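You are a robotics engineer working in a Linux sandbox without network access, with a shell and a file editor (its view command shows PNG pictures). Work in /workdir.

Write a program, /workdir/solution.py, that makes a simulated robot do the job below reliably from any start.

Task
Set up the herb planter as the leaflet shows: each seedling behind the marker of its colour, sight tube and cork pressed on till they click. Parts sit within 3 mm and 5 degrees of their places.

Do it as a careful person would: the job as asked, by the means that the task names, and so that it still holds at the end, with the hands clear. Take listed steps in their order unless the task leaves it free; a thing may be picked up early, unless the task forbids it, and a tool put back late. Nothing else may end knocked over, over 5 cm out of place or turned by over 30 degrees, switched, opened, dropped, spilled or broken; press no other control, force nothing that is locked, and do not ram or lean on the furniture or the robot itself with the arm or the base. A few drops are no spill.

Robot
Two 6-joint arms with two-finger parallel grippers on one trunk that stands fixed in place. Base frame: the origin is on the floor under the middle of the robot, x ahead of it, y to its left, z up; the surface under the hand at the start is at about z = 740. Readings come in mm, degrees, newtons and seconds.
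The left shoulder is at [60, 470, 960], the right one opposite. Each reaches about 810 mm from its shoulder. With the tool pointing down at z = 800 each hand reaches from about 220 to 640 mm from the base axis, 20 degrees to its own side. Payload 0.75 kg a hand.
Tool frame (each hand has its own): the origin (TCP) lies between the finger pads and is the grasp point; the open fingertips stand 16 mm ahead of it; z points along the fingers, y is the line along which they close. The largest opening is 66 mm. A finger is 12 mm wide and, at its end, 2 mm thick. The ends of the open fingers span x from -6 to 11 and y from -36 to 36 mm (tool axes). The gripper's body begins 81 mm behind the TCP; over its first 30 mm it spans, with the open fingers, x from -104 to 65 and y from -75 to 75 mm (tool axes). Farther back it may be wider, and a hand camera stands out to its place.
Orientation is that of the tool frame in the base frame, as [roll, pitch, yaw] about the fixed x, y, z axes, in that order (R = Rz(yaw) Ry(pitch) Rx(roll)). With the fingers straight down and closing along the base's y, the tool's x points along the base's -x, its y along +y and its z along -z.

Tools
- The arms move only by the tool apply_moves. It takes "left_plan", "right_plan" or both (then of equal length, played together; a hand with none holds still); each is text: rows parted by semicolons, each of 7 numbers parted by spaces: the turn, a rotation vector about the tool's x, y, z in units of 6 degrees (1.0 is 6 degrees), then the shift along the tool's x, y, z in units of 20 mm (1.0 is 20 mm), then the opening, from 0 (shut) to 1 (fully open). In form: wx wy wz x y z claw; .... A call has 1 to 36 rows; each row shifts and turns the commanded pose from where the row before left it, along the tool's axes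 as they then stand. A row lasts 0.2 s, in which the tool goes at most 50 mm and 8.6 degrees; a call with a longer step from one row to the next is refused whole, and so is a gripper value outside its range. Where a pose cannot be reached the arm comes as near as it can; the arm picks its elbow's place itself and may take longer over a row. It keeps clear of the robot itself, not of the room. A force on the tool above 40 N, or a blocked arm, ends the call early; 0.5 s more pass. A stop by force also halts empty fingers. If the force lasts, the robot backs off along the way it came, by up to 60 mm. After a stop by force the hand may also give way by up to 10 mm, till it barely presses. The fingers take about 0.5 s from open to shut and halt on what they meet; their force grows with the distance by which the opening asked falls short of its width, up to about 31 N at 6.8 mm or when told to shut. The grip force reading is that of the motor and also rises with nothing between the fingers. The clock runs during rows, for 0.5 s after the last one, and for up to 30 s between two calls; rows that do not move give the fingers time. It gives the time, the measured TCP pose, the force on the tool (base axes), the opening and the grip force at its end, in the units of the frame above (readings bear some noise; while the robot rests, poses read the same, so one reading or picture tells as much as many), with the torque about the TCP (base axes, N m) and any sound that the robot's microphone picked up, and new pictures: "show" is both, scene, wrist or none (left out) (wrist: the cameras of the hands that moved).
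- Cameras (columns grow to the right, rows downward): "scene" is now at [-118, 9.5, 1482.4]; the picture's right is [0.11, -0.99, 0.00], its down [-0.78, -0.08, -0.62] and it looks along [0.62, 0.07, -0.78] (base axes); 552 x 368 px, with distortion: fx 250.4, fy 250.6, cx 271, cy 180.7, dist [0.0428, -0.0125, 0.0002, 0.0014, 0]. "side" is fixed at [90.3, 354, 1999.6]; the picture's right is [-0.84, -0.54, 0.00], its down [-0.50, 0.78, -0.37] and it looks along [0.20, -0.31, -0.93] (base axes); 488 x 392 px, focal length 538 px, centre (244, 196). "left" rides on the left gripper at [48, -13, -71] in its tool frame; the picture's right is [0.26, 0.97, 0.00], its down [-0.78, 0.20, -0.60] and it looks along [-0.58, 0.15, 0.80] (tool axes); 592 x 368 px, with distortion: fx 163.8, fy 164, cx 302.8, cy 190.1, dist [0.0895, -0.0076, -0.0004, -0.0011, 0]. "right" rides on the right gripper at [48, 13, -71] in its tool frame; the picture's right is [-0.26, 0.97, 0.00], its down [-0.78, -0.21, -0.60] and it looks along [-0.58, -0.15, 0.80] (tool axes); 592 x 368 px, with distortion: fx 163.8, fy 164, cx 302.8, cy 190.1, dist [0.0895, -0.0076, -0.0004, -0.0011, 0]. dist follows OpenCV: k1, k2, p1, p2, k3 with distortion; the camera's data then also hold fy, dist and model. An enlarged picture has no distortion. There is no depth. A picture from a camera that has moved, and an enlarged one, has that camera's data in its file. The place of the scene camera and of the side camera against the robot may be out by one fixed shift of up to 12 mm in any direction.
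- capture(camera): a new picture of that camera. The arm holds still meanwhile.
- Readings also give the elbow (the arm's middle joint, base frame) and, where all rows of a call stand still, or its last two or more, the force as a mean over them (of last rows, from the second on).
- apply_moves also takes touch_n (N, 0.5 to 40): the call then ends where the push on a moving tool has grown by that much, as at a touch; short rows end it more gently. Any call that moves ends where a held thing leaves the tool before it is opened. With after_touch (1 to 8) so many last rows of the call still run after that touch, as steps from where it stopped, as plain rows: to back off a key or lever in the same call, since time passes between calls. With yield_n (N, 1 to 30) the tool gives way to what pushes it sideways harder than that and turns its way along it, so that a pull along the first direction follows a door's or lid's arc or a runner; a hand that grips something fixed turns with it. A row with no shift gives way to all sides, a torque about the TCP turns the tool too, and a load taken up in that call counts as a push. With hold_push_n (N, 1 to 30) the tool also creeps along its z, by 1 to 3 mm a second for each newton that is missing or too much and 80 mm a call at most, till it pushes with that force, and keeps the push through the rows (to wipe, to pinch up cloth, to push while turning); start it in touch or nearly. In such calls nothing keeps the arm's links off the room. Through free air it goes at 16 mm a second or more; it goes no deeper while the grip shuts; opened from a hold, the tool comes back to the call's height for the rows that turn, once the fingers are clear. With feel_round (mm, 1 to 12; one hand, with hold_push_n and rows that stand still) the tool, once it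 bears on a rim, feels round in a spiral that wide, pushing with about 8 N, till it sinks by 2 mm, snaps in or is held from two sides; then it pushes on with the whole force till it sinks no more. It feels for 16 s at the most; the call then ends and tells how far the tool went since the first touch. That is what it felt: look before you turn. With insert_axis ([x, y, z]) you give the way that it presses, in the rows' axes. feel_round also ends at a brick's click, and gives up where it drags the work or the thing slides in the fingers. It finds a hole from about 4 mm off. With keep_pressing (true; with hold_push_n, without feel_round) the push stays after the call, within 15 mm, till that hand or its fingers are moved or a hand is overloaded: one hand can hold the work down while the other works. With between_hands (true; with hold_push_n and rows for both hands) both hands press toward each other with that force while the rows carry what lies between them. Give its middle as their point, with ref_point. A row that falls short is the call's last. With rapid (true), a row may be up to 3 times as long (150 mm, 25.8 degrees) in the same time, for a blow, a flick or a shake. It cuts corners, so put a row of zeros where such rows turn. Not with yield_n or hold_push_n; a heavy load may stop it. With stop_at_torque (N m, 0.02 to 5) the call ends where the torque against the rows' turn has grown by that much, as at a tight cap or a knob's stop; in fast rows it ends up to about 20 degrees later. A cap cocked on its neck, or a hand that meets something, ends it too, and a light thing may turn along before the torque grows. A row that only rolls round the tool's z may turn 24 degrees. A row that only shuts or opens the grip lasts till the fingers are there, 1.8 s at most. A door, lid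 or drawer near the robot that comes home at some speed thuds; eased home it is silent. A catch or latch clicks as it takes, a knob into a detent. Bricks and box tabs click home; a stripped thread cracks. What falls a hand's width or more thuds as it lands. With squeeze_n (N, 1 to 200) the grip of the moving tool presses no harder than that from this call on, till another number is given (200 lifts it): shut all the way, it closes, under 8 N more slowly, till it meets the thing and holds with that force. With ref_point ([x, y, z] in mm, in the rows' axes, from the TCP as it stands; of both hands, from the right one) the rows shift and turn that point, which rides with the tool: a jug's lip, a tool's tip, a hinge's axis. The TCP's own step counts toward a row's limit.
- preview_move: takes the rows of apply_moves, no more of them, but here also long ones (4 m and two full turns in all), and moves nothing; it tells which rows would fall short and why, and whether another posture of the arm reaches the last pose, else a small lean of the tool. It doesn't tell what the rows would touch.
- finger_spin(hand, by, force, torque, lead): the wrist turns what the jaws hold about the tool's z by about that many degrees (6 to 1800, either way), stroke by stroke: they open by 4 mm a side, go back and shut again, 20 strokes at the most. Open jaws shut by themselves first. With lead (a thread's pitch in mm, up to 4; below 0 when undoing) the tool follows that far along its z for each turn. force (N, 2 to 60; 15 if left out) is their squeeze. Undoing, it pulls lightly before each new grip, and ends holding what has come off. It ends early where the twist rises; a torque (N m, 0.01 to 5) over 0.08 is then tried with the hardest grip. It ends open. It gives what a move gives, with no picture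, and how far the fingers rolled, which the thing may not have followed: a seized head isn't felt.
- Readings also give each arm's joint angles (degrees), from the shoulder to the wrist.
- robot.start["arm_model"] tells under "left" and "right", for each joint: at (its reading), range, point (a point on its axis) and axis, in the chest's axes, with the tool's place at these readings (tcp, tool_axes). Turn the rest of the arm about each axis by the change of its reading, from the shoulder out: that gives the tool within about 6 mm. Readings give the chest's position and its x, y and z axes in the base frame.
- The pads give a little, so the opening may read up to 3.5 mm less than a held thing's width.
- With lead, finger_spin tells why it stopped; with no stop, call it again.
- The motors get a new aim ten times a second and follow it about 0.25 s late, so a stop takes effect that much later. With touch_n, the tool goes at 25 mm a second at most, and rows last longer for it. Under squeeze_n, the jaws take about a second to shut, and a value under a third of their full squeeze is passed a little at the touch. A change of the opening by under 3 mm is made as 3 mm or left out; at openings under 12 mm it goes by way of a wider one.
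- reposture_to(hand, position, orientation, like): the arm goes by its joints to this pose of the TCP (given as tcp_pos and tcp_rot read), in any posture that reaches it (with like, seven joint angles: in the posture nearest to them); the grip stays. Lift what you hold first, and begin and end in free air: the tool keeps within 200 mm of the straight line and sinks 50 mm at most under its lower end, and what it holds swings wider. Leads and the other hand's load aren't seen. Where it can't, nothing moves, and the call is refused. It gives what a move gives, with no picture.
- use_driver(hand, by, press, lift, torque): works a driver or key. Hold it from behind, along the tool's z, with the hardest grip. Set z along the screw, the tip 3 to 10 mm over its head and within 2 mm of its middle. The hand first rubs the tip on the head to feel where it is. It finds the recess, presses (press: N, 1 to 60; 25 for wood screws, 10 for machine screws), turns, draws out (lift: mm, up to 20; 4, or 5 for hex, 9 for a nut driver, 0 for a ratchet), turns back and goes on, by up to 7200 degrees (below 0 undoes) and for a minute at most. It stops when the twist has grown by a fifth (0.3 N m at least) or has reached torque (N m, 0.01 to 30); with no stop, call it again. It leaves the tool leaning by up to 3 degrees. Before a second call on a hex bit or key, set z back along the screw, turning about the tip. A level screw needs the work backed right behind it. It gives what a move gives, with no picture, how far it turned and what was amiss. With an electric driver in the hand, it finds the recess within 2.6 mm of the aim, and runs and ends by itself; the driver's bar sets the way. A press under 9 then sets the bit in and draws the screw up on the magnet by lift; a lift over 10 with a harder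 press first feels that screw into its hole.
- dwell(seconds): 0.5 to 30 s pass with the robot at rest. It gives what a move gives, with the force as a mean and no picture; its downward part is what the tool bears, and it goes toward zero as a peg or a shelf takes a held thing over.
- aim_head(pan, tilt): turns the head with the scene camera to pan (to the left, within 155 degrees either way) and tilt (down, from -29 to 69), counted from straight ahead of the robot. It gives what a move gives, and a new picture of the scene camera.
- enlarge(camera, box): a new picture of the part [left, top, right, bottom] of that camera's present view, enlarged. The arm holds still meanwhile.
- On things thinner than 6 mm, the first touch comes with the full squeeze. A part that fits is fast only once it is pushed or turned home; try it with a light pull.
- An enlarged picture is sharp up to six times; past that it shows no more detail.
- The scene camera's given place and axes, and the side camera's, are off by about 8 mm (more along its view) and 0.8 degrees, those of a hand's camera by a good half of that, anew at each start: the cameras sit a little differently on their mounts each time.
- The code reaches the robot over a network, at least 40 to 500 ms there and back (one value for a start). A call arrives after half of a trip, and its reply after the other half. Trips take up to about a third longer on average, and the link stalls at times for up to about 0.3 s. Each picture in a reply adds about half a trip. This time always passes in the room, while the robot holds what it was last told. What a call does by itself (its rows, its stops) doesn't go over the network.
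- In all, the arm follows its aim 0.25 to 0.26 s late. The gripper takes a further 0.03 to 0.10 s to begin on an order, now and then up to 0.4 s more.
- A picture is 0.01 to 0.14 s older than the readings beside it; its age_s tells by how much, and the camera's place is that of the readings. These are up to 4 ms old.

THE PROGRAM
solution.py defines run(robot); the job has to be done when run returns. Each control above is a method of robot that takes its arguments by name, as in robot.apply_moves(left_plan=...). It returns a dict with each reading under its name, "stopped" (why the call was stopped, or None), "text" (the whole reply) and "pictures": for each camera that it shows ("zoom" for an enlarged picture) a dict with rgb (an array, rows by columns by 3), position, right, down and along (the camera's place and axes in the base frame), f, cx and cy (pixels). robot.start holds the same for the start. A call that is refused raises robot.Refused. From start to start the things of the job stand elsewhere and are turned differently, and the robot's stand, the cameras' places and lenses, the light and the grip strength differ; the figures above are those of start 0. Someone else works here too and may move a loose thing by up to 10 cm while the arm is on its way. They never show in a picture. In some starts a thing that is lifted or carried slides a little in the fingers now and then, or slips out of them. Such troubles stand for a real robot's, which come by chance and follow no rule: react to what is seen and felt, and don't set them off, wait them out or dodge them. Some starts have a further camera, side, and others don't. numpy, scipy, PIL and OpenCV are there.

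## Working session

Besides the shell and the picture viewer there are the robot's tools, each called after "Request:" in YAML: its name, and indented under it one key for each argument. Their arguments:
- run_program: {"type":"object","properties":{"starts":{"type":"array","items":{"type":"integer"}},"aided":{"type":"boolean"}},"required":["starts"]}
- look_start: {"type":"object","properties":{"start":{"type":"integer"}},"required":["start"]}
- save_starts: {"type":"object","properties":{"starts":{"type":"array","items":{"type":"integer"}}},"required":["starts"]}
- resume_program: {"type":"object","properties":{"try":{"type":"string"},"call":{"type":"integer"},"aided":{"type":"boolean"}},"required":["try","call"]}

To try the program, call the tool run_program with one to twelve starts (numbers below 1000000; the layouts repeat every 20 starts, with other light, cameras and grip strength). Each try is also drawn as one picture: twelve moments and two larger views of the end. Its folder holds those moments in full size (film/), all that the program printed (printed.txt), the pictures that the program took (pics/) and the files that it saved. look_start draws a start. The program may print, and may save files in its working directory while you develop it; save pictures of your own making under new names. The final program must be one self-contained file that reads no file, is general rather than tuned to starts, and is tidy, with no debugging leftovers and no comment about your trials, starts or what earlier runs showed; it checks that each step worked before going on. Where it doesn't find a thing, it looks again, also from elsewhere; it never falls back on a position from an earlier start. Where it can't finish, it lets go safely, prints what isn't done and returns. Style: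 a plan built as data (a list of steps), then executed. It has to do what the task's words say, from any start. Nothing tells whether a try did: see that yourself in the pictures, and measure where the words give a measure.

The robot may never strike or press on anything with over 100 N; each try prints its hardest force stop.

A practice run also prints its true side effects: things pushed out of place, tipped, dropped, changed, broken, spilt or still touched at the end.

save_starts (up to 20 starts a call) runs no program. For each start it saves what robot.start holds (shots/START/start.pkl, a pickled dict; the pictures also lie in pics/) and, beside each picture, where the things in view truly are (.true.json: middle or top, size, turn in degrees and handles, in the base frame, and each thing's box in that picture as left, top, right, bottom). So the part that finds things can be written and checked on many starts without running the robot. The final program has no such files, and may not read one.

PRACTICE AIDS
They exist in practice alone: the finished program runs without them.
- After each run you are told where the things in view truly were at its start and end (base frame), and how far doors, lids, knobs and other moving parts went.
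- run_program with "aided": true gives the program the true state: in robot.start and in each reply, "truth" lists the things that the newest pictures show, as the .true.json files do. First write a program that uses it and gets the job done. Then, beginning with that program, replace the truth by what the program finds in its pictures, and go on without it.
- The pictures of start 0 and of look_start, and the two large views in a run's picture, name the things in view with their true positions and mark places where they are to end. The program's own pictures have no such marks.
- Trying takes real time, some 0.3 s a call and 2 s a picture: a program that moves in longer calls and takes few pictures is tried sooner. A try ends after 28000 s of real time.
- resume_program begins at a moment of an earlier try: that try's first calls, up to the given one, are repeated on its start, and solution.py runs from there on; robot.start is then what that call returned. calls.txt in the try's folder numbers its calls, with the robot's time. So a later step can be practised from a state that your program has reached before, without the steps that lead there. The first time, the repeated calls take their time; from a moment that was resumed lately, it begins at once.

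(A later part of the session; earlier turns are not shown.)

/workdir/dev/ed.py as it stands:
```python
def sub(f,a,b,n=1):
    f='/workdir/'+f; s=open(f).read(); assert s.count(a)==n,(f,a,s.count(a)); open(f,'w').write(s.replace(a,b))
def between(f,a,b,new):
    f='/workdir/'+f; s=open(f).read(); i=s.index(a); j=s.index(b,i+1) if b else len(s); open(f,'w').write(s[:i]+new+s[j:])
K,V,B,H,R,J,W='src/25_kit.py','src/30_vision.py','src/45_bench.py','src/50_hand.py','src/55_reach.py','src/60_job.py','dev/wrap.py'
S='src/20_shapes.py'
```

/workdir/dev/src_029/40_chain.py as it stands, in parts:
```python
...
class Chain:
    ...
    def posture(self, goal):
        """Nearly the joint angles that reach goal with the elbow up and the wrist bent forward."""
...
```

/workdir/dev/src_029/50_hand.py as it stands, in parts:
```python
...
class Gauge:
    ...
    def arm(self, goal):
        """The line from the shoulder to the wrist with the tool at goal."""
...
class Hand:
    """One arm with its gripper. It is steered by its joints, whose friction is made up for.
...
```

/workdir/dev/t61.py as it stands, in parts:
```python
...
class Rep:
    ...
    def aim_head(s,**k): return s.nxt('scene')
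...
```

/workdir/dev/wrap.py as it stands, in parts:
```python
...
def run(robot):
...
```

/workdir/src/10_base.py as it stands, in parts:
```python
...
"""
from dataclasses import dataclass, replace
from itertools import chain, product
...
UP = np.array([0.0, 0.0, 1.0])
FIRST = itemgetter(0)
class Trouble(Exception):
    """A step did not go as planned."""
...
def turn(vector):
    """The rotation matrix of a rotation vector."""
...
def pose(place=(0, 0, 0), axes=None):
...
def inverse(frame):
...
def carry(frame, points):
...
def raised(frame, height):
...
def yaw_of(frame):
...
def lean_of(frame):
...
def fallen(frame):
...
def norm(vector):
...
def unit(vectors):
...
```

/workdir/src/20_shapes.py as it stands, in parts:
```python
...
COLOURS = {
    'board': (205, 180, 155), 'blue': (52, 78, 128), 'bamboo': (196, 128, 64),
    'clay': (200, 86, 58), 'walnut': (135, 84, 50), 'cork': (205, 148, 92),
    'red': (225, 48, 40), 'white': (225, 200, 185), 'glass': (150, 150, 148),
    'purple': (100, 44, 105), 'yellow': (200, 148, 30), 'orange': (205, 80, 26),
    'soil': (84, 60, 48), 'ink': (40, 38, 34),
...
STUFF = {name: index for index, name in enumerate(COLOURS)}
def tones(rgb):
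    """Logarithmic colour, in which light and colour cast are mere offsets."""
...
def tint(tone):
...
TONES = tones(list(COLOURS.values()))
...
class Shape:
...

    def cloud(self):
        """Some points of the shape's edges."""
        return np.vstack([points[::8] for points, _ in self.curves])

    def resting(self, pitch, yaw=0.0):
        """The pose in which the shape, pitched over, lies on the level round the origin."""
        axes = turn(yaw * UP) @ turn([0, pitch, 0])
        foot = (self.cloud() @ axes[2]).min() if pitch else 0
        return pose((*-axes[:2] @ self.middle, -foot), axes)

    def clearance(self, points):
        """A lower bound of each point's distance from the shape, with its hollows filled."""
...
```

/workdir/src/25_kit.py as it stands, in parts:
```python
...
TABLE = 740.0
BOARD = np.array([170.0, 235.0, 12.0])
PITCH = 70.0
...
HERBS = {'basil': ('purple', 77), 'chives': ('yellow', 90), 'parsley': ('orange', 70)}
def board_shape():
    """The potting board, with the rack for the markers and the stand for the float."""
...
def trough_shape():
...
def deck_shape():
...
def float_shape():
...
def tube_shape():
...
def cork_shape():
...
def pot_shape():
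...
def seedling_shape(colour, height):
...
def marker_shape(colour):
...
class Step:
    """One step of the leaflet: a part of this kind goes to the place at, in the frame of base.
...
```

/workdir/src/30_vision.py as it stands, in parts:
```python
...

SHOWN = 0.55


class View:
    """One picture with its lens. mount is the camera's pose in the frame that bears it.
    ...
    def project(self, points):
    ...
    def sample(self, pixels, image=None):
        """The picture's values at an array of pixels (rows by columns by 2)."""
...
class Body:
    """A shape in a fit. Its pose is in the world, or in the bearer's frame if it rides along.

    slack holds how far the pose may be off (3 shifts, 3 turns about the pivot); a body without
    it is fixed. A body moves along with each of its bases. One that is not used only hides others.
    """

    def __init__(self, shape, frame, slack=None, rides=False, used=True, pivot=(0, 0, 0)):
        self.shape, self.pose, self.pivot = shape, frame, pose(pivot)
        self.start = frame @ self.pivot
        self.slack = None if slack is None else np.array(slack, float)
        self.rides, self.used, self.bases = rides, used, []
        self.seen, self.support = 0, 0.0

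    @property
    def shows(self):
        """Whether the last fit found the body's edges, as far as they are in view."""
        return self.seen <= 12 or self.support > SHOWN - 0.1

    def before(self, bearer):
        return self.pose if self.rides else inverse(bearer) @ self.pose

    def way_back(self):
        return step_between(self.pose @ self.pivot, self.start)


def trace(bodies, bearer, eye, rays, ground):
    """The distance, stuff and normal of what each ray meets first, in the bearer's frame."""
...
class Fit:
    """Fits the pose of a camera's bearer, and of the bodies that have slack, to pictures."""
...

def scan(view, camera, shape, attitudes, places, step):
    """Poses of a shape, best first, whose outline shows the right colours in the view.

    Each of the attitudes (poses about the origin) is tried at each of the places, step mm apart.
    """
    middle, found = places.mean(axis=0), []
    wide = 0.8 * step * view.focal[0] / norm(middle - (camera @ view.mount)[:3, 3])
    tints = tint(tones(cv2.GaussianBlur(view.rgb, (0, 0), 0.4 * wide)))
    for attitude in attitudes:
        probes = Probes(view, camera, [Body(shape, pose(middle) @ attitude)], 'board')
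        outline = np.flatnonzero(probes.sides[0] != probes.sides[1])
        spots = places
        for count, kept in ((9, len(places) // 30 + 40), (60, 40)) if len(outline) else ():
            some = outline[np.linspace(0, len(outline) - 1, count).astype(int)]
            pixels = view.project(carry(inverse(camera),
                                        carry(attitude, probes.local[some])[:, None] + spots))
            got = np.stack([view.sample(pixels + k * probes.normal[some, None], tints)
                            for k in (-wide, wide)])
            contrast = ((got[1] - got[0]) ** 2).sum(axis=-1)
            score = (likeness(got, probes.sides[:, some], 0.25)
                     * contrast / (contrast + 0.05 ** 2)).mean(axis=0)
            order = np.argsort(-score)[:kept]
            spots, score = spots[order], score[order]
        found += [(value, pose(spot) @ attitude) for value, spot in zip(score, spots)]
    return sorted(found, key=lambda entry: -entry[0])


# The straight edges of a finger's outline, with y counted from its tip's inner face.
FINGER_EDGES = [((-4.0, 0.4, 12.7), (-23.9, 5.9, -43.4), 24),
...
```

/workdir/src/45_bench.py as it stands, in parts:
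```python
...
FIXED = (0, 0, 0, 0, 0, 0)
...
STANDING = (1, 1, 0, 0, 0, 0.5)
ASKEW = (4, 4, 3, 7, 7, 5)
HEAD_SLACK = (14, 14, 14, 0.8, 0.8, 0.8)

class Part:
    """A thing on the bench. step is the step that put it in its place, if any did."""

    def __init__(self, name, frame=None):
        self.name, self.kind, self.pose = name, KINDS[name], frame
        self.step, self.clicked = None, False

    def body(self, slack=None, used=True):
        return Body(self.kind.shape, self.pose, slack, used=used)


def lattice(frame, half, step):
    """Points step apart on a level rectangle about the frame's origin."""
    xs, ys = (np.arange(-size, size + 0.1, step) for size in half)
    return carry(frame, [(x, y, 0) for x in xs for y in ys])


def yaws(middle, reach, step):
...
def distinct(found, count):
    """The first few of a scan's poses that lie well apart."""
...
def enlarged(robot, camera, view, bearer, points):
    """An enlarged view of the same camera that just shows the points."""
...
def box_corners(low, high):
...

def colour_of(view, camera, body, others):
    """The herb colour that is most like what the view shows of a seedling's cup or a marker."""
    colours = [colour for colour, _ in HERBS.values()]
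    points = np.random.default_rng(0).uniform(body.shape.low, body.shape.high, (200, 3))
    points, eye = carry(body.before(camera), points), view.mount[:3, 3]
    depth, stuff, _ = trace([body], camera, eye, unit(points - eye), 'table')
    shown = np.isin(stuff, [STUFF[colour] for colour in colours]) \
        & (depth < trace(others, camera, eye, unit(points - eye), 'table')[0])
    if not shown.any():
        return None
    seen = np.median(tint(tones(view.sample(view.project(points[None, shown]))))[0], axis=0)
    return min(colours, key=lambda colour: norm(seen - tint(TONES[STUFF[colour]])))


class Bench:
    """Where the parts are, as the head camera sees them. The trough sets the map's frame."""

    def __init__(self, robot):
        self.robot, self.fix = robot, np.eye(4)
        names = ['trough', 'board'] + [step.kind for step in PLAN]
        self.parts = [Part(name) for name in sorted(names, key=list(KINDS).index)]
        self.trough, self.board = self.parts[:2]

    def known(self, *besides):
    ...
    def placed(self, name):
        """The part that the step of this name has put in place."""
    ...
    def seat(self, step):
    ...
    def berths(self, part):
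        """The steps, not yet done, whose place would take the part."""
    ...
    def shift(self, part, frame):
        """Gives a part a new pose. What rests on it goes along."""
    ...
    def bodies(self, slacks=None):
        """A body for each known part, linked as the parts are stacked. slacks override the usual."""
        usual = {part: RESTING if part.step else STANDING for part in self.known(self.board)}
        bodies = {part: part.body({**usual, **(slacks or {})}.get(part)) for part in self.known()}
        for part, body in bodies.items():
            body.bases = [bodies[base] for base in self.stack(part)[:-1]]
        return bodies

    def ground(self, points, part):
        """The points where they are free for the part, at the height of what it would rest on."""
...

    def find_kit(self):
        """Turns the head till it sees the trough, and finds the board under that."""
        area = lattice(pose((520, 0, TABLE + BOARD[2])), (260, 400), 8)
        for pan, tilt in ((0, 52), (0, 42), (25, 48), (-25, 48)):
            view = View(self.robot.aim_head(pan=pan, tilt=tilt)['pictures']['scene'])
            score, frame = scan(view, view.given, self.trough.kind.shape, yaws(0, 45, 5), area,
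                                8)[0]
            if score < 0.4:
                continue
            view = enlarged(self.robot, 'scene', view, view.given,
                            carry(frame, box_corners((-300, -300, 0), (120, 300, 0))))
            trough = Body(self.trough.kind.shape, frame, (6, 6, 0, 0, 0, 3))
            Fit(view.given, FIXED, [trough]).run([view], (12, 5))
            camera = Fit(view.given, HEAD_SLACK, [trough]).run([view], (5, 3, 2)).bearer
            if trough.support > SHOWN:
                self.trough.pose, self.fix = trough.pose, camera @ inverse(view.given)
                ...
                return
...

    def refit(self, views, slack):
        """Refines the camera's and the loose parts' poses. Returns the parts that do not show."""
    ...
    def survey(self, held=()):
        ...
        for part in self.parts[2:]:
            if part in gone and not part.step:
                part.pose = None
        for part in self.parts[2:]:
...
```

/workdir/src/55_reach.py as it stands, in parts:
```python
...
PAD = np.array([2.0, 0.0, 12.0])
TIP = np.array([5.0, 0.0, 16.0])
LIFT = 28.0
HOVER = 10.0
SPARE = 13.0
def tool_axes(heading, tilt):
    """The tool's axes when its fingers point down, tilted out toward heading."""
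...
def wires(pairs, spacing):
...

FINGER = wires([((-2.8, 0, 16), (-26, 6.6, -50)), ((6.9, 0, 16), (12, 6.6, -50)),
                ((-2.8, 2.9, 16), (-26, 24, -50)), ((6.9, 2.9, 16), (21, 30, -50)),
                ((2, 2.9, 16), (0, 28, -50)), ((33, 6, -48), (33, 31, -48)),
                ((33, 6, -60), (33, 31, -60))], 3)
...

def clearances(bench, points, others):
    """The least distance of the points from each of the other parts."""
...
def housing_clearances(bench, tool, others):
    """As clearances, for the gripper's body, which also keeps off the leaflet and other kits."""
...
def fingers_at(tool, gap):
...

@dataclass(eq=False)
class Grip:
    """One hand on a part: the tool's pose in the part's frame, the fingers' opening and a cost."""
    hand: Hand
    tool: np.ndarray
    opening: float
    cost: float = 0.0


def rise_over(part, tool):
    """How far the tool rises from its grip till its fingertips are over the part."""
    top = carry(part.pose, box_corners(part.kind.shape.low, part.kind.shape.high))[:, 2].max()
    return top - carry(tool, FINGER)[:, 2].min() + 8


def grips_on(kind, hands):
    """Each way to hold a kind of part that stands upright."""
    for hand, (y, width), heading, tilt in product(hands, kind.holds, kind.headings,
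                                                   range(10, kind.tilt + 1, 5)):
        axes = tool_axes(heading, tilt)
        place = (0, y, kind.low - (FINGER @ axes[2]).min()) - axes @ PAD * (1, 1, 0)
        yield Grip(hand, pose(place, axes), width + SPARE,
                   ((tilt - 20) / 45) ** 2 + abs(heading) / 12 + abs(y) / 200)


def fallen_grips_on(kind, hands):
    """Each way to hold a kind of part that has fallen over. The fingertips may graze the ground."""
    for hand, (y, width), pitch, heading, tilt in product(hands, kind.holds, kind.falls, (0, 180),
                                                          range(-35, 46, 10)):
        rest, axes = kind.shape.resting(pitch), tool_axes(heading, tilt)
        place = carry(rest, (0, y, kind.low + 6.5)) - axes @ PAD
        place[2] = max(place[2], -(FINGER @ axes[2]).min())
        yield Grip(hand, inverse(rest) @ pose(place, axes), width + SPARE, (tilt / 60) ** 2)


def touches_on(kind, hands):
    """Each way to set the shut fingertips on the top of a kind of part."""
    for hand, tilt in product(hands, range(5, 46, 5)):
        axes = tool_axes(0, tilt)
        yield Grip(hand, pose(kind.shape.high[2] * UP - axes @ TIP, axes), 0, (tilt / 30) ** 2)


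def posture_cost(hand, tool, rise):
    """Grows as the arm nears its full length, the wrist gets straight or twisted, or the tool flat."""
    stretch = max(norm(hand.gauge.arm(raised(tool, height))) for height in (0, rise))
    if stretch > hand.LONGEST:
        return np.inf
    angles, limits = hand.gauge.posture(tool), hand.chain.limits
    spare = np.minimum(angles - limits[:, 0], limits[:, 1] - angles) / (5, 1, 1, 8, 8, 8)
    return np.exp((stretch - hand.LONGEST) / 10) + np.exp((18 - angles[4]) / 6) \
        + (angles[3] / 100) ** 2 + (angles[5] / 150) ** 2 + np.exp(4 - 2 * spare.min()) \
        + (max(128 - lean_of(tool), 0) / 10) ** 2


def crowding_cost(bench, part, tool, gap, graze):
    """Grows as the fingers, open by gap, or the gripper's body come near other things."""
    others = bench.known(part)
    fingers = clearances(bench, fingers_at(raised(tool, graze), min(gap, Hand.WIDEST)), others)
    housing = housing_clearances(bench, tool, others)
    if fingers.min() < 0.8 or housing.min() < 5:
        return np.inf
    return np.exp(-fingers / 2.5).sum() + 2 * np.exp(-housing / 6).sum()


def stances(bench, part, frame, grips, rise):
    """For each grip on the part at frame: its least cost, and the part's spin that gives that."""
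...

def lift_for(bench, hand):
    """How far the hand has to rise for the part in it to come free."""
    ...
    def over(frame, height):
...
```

View /workdir/dev/o.png

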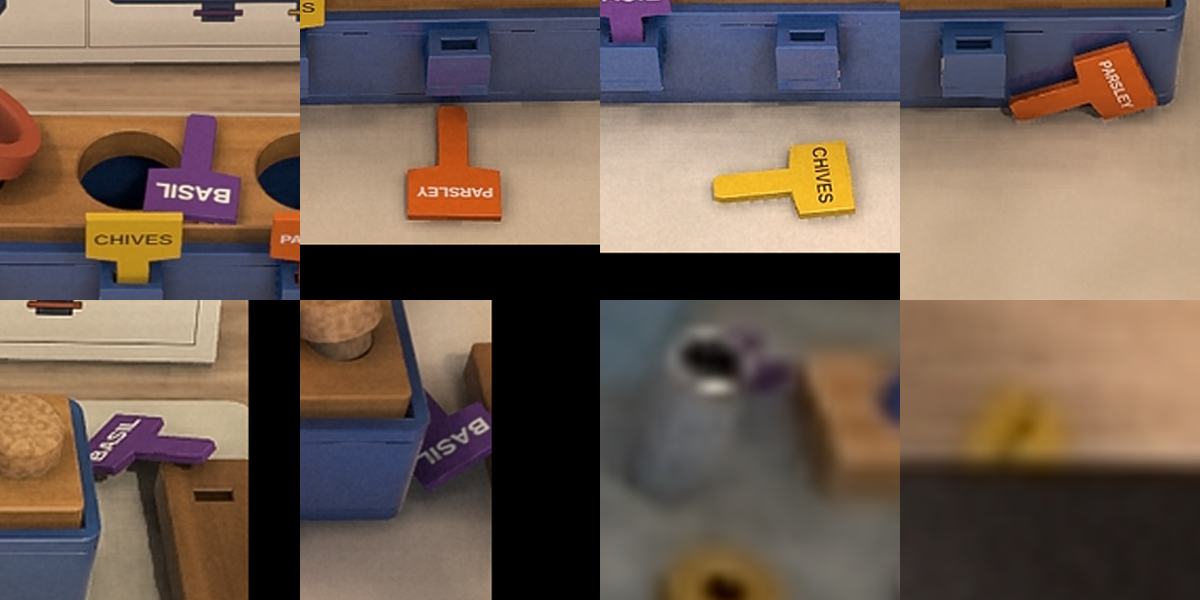

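```bash
cd /workdir/dev && cp -r ../src src_030 && cat > e1.py <<'E'
from ed import *
# ---- shapes
between(S,"    def resting(self","    def clearance",'''    def resting(self, axes):
        """The pose in which the shape, turned to these axes, lies on the level round the origin."""
        foot = (self.cloud() @ axes[2]).min() if axes[2, 2] < 0.99 else 0
        return pose((*-axes[:2] @ self.middle, -foot), axes)

    def pitched(self, pitch, yaw=0.0):
        return self.resting(turn(yaw * UP) @ turn([0, pitch, 0]))

''')
sub(S,'''    def cloud(self):
        """Some points of the shape's edges."""
        return np.vstack([points[::8] for points, _ in self.curves])''','''    def cloud(self, stride=8):
        """Some points of the shape's edges."""
        return np.vstack([points[::stride] for points, _ in self.curves])''')
# ---- kit
between(K,"@dataclass(eq=False)\nclass Kind","@dataclass(eq=False)\nclass Step",'''@dataclass(eq=False)
class Kind:
    """A sort of part and how to hold it.

    The fingertips reach down to the height low, and lean by tilt at the most. Each of the holds is
    (y, width): where along the part they close and how wide it is there. A part that is not round
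    may be gripped awry by the headings. falls are the pitches at which it may lie when it has been
    dropped. floor is the half size and the height of a face on which other parts may land.
    """
    shape: Shape
    colour: str
    low: float = 0.0
    holds: tuple = ()
    squeeze: float = 200.0
    tilt: int = 45
    round: bool = False
    headings: tuple = (0,)
    falls: tuple = ()
    floor: tuple = None
    sockets: tuple = ()


KINDS = {
    'trough': Kind(trough_shape(), 'blue', floor=(30, 146, 4)),
    'board': Kind(board_shape(), 'board', floor=(*BOARD[:2], 0)),
    'deck': Kind(deck_shape(), 'bamboo', 7.2,
                 ((PITCH / 2, 28), (-PITCH / 2, 28), (118, 54), (-118, 54)),
                 tilt=30, floor=(30, 145, 15)),
    'pot': Kind(pot_shape(), 'clay', 28.2, ((0, 52),), 14, round=True, falls=(73, 180)),
    **{f'{herb} seedling': Kind(seedling_shape(colour, height), colour, 37.2, ((0, 33),), 14,
                                round=True, falls=(87,))
       for herb, (colour, height) in HERBS.items()},
    **{f'{herb} marker': Kind(marker_shape(colour), colour, 35, ((0, 36),), tilt=70,
                              headings=(-15, -10, -5, 0, 5, 10, 15), falls=(90,),
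                              sockets=((-40, -205), (30, -205), (100, -205)))
       for herb, (colour, _) in HERBS.items()},
    'float': Kind(float_shape(), 'red', 49, ((0, 7),), 14, round=True, falls=(90,),
                  sockets=((-40, 200),)),
    'tube': Kind(tube_shape(), 'glass', 21, ((0, 26),), round=True, falls=(90, 180)),
    'cork': Kind(cork_shape(), 'cork', 15.4, ((0, 32),), round=True, falls=(90, 180)),
}


''')
# ---- vision
sub(V,"SHOWN = 0.55\n","SHOWN, FOUND, SURE = 0.55, 0.65, 0.8\n")
sub(V,"# The straight edges of a finger",'''def patches(view, camera, bodies, colour):
    """The largest patches of a colour that the bodies do not explain, in an enlarged view.

    Each comes as a view that shows nothing else, and as points just before what lies behind it.
    """
    eye, seen = view.mount[:3, 3], tint(tones(view.rgb[::2, ::2]))
    pixels = np.dstack(np.meshgrid(*(np.arange(0, size, 2) for size in view.size)))
    rays = np.insert((pixels - view.centre) / view.focal, 2, 1, axis=2) @ view.mount[:3, :3].T
    rays = unit(rays).reshape(-1, 3)
    depth, behind, _ = trace(bodies, camera, eye, rays, 'table')
    eye, rays = carry(camera, eye), rays @ camera[:3, :3].T
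    points = eye + rays * (np.minimum(depth, (TABLE - eye[2]) / rays[:, 2]) - 10)[:, None]
    usual, modelled = tint(TONES[behind]).reshape(seen.shape), behind != STUFF['unknown']
    seen -= np.median((seen - usual).reshape(-1, 3)[modelled], axis=0)
    odds = np.linalg.norm(seen - usual, axis=2) \\
        - np.linalg.norm(seen - tint(TONES[STUFF[colour]]), axis=2)
    mask = ((odds > 0.1) & modelled.reshape(odds.shape)).astype(np.uint8)
    labels = cv2.connectedComponents(cv2.morphologyEx(mask, cv2.MORPH_OPEN, np.ones((3, 3))))[1]
    for label in 1 + np.argsort(-np.bincount(labels.ravel())[1:])[:2]:
        blank, patch = copy(view), labels == label
        blank.rgb = cv2.resize(np.float32(np.where(patch[..., None], COLOURS[colour],
                                                   COLOURS['board'])), view.size.tolist())
        yield blank, points[patch.ravel()][::patch.sum() // 150 + 1]


# The straight edges of a finger''')
sub('src/10_base.py',"from dataclasses import","from copy import copy\nfrom dataclasses import")
# ---- bench
sub(B,"ASKEW = (4, 4, 3, 7, 7, 5)","ASKEW = (4, 4, 8, 8, 8, 8)")
between(B,"class Part:","def lattice",'''class Part:
    """A thing on the bench. step is the step that put it in its place, if any did."""

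    def __init__(self, name):
        self.name, self.kind, self.pose, self.last = name, KINDS[name], None, None
        self.step, self.clicked = None, False

    def body(self, slack=None, used=True):
        return Body(self.kind.shape, self.pose, slack, used=used)

    def lose(self, frame):
        """Takes the part off the map, and notes the pose that it had last."""
        self.pose, self.last, self.step, self.clicked = None, frame, None, False


''')
between(B,"def colour_of(","class Bench",'''def herb_colour(view, camera, body, others):
    """The herb colour that is most like what the view shows of a seedling's cup or a marker."""
    colours = [colour for colour, _ in HERBS.values()]
    points = np.random.default_rng(0).uniform(body.shape.low, body.shape.high, (200, 3))
    points, eye = carry(body.before(camera), points), view.mount[:3, 3]
    depth, stuff, _ = trace([body], camera, eye, unit(points - eye), 'table')
    shown = np.isin(stuff, [STUFF[colour] for colour in colours]) \\
        & (depth < trace(others, camera, eye, unit(points - eye), 'table')[0])
    if not shown.any():
        return None
    seen = np.median(tint(tones(view.sample(view.project(points[None, shown]))))[0], axis=0)
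    return min(colours, key=lambda colour: norm(seen - tint(TONES[STUFF[colour]])))


''')
between(B,"    def find_kit(","    def refit(",'''    def fit_trough(self, view, frame, share):
        """Fits the trough and then the head camera, set nearer to it by that share at first."""
        trough = Body(self.trough.kind.shape, frame, (6, 6, 0, 0, 0, 3))
        camera = pose(share * (frame - view.given)[:3, 3]) @ view.given
        Fit(camera, FIXED, [trough]).run([view], (12, 5))
        camera = Fit(camera, HEAD_SLACK, [trough]).run([view], (5, 3, 2)).bearer
        return trough.support - abs(share), trough.pose, camera

    def find_kit(self):
        """Turns the head till it sees the trough, and finds the board under that."""
        area = lattice(pose((520, 0, TABLE + BOARD[2])), (260, 400), 8)
        for pan, tilt in ((0, 52), (0, 42), (25, 48), (-25, 48)):
            view = View(self.robot.aim_head(pan=pan, tilt=tilt)['pictures']['scene'])
            score, frame = scan(view, view.given, self.trough.kind.shape, yaws(0, 45, 5), area,
                                8)[0]
            if score < 0.4:
                continue
            view = enlarged(self.robot, 'scene', view, view.given,
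                            carry(frame, box_corners((-300, -300, 0), (120, 300, 0))))
            support, frame, camera = max((self.fit_trough(view, frame, share)
                                          for share in (0, -0.02, 0.02)), key=FIRST)
            if support > FOUND:
                self.trough.pose, self.fix = frame, camera @ inverse(view.given)
                self.board.pose = self.search(self.board, view, camera)
            if self.board.pose is not None:
                return
        raise Trouble('the planter kit is not in sight')

    def guesses(self, part, view, camera, area, pitch):
        """Likely poses of a part at this pitch: in a socket or a seat, or loose in the area."""
        shape, yaw = part.kind.shape, yaw_of(self.trough.pose)
        if part is self.trough or part is self.board:
            places = lattice(self.trough.pose, (150, 150), 6)
            return distinct(scan(view, camera, shape, yaws(yaw, 24, 3), places, 6), 5)
        if pitch % 180:
            step, turns = 4, range(0, 360, 12)
        else:
            step, turns = (3, [0]) if part.kind.round else (5, yaw + np.arange(-60, 60.1, 2.5))
        found = distinct(scan(view, camera, shape, [shape.pitched(pitch, yaw) for yaw in turns],
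                              self.ground(lattice(*area, step), part), step), 4)
        return found if pitch else found + [self.seat(berth) for berth in self.berths(part)] \\
            + [self.board.pose @ pose((*socket, 0)) for socket in part.kind.sockets]

    def trial(self, part, view, camera, masks, frame, slack, reaches):
        """How well the view shows the part and its load, fitted from frame, and at what pose."""
        load = self.load(part)
        others = [*masks, *(other.body(used=False) for other in self.known(part, *load))]
        body = Body(part.kind.shape, frame, slack, pivot=part.kind.shape.middle)
        riders = [Body(other.kind.shape, frame @ inverse(part.pose) @ other.pose) for other in load]
        for rider in riders:
            rider.bases = [body]
        fit = Fit(camera, FIXED, others + riders + [body]).run([view], reaches)
        right = part.name.split()[0] not in HERBS \\
            or herb_colour(view, camera, body, others) == part.kind.colour
        return fit.support * (right and body.seen > 12), body.pose

    def at_rest(self, part, view, camera, masks, area):
        """Trials of the part where it seems to stand or, failing that, to lie in the area."""
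        found = []
        for pitch in (0, *part.kind.falls):
            for frame in self.guesses(part, view, camera, area, pitch):
                support, frame = self.trial(part, view, camera, masks, frame,
                                            np.multiply(STANDING, 3), (5, 3, 2))
                found.append((support - 0.05 * bool(pitch), frame))
            if max(found, key=FIRST)[0] > SURE:
                break
        return found

    def askew(self, part, view, camera, masks):
        """Trials of the part, turned any way, where the view shows a stray patch of its colour."""
        shape, found = part.kind.shape, []
        attitudes = [pose(-axes @ shape.middle, axes)
                     for axes in Rotation.random(300 if part.kind.round else 800, 0).as_matrix()]
        spins = yaws(0, 180, 5 if part.kind.round else 180)
        for blank, places in patches(view, camera, [*masks, *self.bodies().values()],
                                     part.kind.colour):
            for _, frame in scan(blank, camera, shape, attitudes, places, 4, 1)[:6]:
                support, frame = self.trial(part, view, camera, masks, frame, ASKEW, (14, 7, 3, 2))
                if fallen(frame):
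                    frame = min((frame @ spin for spin in spins), key=lambda frame: frame[2, 0])
                elif frame[0, 0] < 0:
                    frame = frame @ spins[0]
                found.append((support - 0.08, frame))
        return found

    def search(self, part, view, camera, area=None, masks=()):
        """The pose at which the view shows the part, if it does. Give an area for a close view."""
        found = self.at_rest(part, view, camera, masks, area or (self.board.pose, BOARD[:2] + 60))
        if area and max(found, key=FIRST)[0] < SURE + 0.08:
            found += self.askew(part, view, camera, masks)
        return max([(FOUND, None)] + found, key=FIRST)[1]

''')
sub(B,'''        for part, body in bodies.items():
            if body.shows and not part.step:
                self.shift(part, body.pose)
        return [part for part, body in bodies.items() if not body.shows]''','''        gone = [part for part, body in bodies.items()
                if not body.shows(FOUND if part.kind.holds and not part.step else FAINT)]
        for part in self.known(*gone):
            if not part.step:
                self.shift(part, bodies[part].pose)
        return gone''')
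sub(B,'''            if part in gone and not part.step:
                part.pose = None''','''            if part in gone and not part.step:
                part.lose(part.pose)''')
sub(V,"SHOWN, FOUND, SURE = 0.55, 0.65, 0.8\n","# Shares of a thing's edges that a picture has to show.\nFAINT, SHOWN, FOUND, SURE = 0.45, 0.6, 0.66, 0.8\n")
sub(V,'''    @property
    def shows(self):
        """Whether the last fit found the body's edges, as far as they are in view."""
        return self.seen <= 12 or self.support > SHOWN - 0.1''','''    def shows(self, share=FAINT):
        """Whether the last fit found that share of the body's edges, as far as they are in view."""
        return self.seen <= 12 or self.support > share''')
sub(V,"def scan(view, camera, shape, attitudes, places, step):","def scan(view, camera, shape, attitudes, places, step, each=40):")
sub(V,"((9, len(places) // 30 + 40), (60, 40))","((9, len(places) // 30 + 40), (60, each))")
sub(V,"at each of the places, step mm apart.\n","at each of the places, step mm apart,\n    and gives that many poses.\n")
# ---- reach
between(R,"FINGER = wires(","HOUSING",'''FINGER = wires([((-6, 0, 16), (-26, 6.6, -50)), ((11, 0, 16), (12, 6.6, -50)),
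                ((-6, 2.9, 16), (-26, 24, -50)), ((11, 2.9, 16), (21, 30, -50)),
                ((2, 2.9, 16), (0, 28, -50)), ((33, 6, -48), (33, 31, -48)),
                ((33, 6, -60), (33, 31, -60))], 3)
''')
sub(R,"TIP = np.array([5.0, 0.0, 16.0])","TIP = np.array([7.0, 0.0, 16.0])")
between(R,"@dataclass(eq=False)\nclass Grip","def rise_over",'''@dataclass(eq=False)
class Grip:
    """One hand on a part: the tool's pose in the part's frame and the part's width there.

    A grip that is already made has some leeway, in mm, against the limits of a planned one.
    """
    hand: Hand
    tool: np.ndarray
    width: float
    cost: float = 0.0
    spare: float = SPARE
    leeway: float = 0.0

    @property
    def opening(self):
        return min(self.width + self.spare, Hand.WIDEST)


''')
sub(R,'''        yield Grip(hand, pose(place, axes), width + SPARE,
                   ((tilt - 20)''','''        yield Grip(hand, pose(place, axes), width,
                   ((tilt - 20)''')
between(R,"def fallen_grips_on","def lift_for",'''def fallen_grips_on(kind, hands):
    """Each way to hold a kind of part that has fallen over. The fingertips may graze the ground."""
    for hand, (y, width), pitch, heading, tilt in product(hands, kind.holds, kind.falls, (0, 180),
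                                                          range(-35, 46, 10)):
        rest, axes = kind.shape.pitched(pitch), tool_axes(heading, tilt)
        place = carry(rest, (0, y, kind.low + 8)) - axes @ PAD
        place[2] = max(place[2], -(FINGER @ axes[2]).min())
        yield Grip(hand, inverse(rest) @ pose(place, axes), width, (tilt / 60) ** 2)


def pinches_on(part, hands):
    """Random ways to take hold of a part from above, by whatever piece comes between the jaws."""
    random, shape = np.random.default_rng(), part.kind.shape
    points = carry(part.pose, shape.cloud(2))
    for hand in hands * 1500:
        lean = random.normal(0, 15, 2)
        axes = turn((*lean, 0)) @ tool_axes(random.uniform(-180, 180), 0)
        place = random.choice(points) @ axes - PAD + (0, 0, random.uniform(-1.4, 6))
        local = points @ axes - place
        local = local[(np.abs(local[:, 0] - PAD[0]) < 6) & (local[:, 2] < PAD[2] + 1.5)]
        ends = local[[local[:, 1].argmin(), local[:, 1].argmax()]]
        tool = inverse(part.pose) @ pose(axes @ (place + (0, ends[:, 1].mean(), 0)), axes)
        skew, width, _ = np.abs(ends[1] - ends[0])
        grip = Grip(hand, tool, width, skew / 12 + width / 60 + (norm(lean) / 40) ** 2
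                    + norm(carry(tool, PAD) - shape.middle) / 40, 9)
        if width > 3 and shape.clearance(fingers_at(tool, grip.opening)).min() > 2:
            yield grip


def touches_on(kind, hands):
    """Each way to set the shut fingertips on the top of a kind of part."""
    for hand, tilt in product(hands, range(5, 46, 5)):
        axes = tool_axes(0, tilt)
        yield Grip(hand, pose(kind.shape.high[2] * UP - axes @ TIP, axes), 0, (tilt / 30) ** 2, 0)


def posture_cost(grip, tool, rise):
    """Grows as the arm nears its full length, the wrist gets straight or twisted, or the tool flat."""
    hand = grip.hand
    stretch = max(norm(hand.gauge.arm(raised(tool, height))) for height in (0, rise))
    if stretch > hand.LONGEST + grip.leeway:
        return np.inf
    angles, limits = hand.gauge.posture(tool), hand.chain.limits
    spare = np.minimum(angles - limits[:, 0], limits[:, 1] - angles) / (5, 1, 1, 8, 8, 8)
    return np.exp((stretch - hand.LONGEST) / 10) + np.exp((18 - angles[4]) / 6) \\
        + (angles[3] / 100) ** 2 + (angles[5] / 150) ** 2 + np.exp(4 - 2 * spare.min()) \\
        + (max(128 - lean_of(tool), 0) / 10) ** 2


def crowding_cost(bench, part, grip, tool, graze):
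    """Grows as the open fingers, raised by graze, or the gripper's body come near other things."""
    others = bench.known(part)
    fingers = clearances(bench, fingers_at(raised(tool, graze), grip.opening), others)
    housing = housing_clearances(bench, tool, others)
    if min(fingers.min() - 0.8, housing.min() - 5) < -grip.leeway:
        return np.inf
    return np.exp(-fingers / 2.5).sum() + 2 * np.exp(-housing / 6).sum()


def stances(bench, part, frame, grips, rise):
    """For each grip on the part at frame: its least cost, and the part's spin that gives that."""
    spins = yaws(0, 175, 10) if part.kind.round and abs(frame[2, 2]) > 0.7 else [np.eye(4)]
    table = dict.fromkeys(grips, (np.inf, None))
    for grip in table:
        for cost, spin in sorted(((posture_cost(grip, frame @ spin @ grip.tool, rise), spin)
                                  for spin in spins), key=FIRST):
            if cost >= min(table[grip][0], 30):
                break
            cost += crowding_cost(bench, part, grip, frame @ spin @ grip.tool,
                                  3 if fallen(frame) else 1.4)
            table[grip] = min(table[grip], (cost, spin), key=FIRST)
    return table


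def stops(bench, part, attitudes, berths=(), margin=12):
    """Steps to free places where the part could wait, each with the part's attitude there."""
    shape = part.kind.shape
    places = [(replace(step, name='stop'), np.eye(4)) for step in berths]
    places += [(Step('stop', part.name, 'board', tuple(spot), 5), attitude) for spot, attitude
               in product(sorted(lattice(np.eye(4), BOARD[:2] - 35, 45), key=norm), attitudes)]
    for step, attitude in places:
        frame = bench.seat(step) @ attitude
        others = bench.known(part, bench.board, bench.placed(step.base))
        edges = np.vstack([carry(other.pose, other.kind.shape.cloud())
                           for other in [bench.board, *others]])
        gaps = clearances(bench, carry(frame, shape.cloud()), others)[:-1]
        if min([*gaps, shape.clearance(carry(inverse(frame), edges)).min()]) > margin:
            yield step, attitude


def next_carry(bench, hands, part, step):
    """The best carry toward the step's place, if any: straight there, or to a stop for a new grip.

    Returns the grip, the part's spin in it, the step that it ends with and the attitude there.
    """
    kind, holders = part.kind, [hand for hand in hands if hand.part is part]
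    lying, stands = fallen(part.last if holders else part.pose), kind.round or not kind.sockets
    grips = [*grips_on(kind, hands), *fallen_grips_on(kind, hands * int(lying))]
    rise = max(kind.shape.high[2] - kind.low + 7, LIFT)
    starts = {Grip(hand, inverse(hand.hold), hand.held_gap, leeway=3): (0, np.eye(4))
              for hand in holders} or stances(bench, part, part.pose, grips, rise)
    starts = {grip: start for grip, start in starts.items() if start[0] < np.inf}
    attitudes = [np.eye(4)] * stands + [kind.shape.pitched(pitch, yaw) for pitch, yaw
                                        in product(kind.falls[:int(lying)], range(0, 360, 30))]
    places = stops(bench, part, attitudes, [] if stands else bench.berths(part))
    best, rest = (np.inf, None), {}
    for tried, (place, attitude) in enumerate(chain([(step, np.eye(4))], places)):
        if best[0] < 3.15 + 0.15 * tried or tried > 120 or not starts:
            break
        table = stances(bench, part, bench.seat(place) @ attitude, [*grips, *starts],
                        max(rise, place.clear + HOVER))
        onward = 2 + min(table[grip][0] + rest[grip] for grip in grips) if rest else 0
        costs = {grip: grip.cost + cost + onward for grip, (cost, _) in table.items()}
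        rest = {grip: min(costs[grip], rest.get(grip, np.inf)) for grip in grips}
        for grip, (cost, spin) in starts.items():
            if cost + costs[grip] < best[0]:
                best = (cost + costs[grip], (grip, spin, place, attitude @ table[grip][1]))
    return best[1]


def way_out(bench, hands, part):
    """A pinch on a part that lies too awkwardly for a proper grip, and its pose in the open."""
    def cost(grip, frame):
        return grip.cost + posture_cost(grip, frame @ grip.tool, LIFT) \\
            + crowding_cost(bench, part, grip, frame @ grip.tool, 1)

    ranked = sorted(((cost(grip, part.pose), grip) for grip in pinches_on(part, hands)), key=FIRST)
    attitude = raised(part.kind.shape.resting((inverse(bench.board.pose) @ part.pose)[:3, :3]), 3)
    frames = [bench.seat(step) @ attitude for step, _ in stops(bench, part, [attitude], margin=29)]
    for (start, grip), frame in product(ranked[:20], frames):
        if start + cost(grip, frame) < 9:
            return grip, frame
    raise Trouble(f'no hand can get at the {part.name}')


''')
E
python3 e1.py && grep -n "\.shows\b\|SHOWN\|origin\|\.opening" ../src/*.py | grep -v "def shows\|view.shows"
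```

```text
../src/10_base.py:58:    """The frame shifted by step[:3] and turned about its own origin by step[3:], in outer axes."""
../src/20_shapes.py:105:        """The pose in which the shape, turned to these axes, lies on the level round the origin."""
../src/30_vision.py:4:FAINT, SHOWN, FOUND, SURE = 0.45, 0.6, 0.66, 0.8
../src/30_vision.py:291:    Each of the attitudes (poses about the origin) is tried at each of the places, step mm apart,
../src/45_bench.py:26:    """Points step apart on a level rectangle about the frame's origin."""
../src/45_bench.py:234:                if not body.shows(FOUND if part.kind.holds and not part.step else FAINT)]
../src/50_hand.py:73:        self.aim, self.opening = self.angles, self.WIDEST
../src/50_hand.py:79:        self.part, self.hold, self.held_gap, self.origin = None, None, 0.0, None
../src/50_hand.py:127:        rows = '; '.join(' '.join(f'{value:.5f}' for value in (*step, self.opening / self.WIDEST))
../src/50_hand.py:273:        self.opening, self.sag_doubt = min(opening, self.WIDEST), self.sag_doubt + 0.1
../src/55_reach.py:115:        if width > 3 and shape.clearance(fingers_at(tool, grip.opening)).min() > 2:
../src/55_reach.py:142:    fingers = clearances(bench, fingers_at(raised(tool, graze), grip.opening), others)
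../src/55_reach.py:248:        points = fingers_at(tool, hand.gap if hand.part else max(hand.gap, hand.opening))
../src/60_job.py:48:            hand.opening = opening
../src/60_job.py:61:        if fit.support < SHOWN + 0.1 or sharpness < 0.3:
../src/60_job.py:94:            if not body.shows:
../src/60_job.py:96:        if fit.support < SHOWN + 0.05:
../src/60_job.py:101:            if bench.stack(part)[0] is bench.stack(focus)[0] and bodies[part].shows:
../src/60_job.py:138:        hand.opening = min(grip.opening, hand.WIDEST)
../src/60_job.py:149:        if not max(grip.opening - SPARE - 6, 2) < hand.gap < grip.opening - SPARE + 4:
../src/60_job.py:150:            hand.set_fingers(grip.opening)
../src/60_job.py:154:        hand.origin, hand.heard = part.pose, ''
../src/60_job.py:157:        self.draw_out(hand, hand.origin)
../src/60_job.py:253:        hand.opening, hand.heard = 0, ''
../src/60_job.py:307:                goal = hand.origin @ inverse(hand.hold)
../src/60_job.py:310:                hand.sink(hand.hold[:3, 3], hand.origin[2, 3])
```

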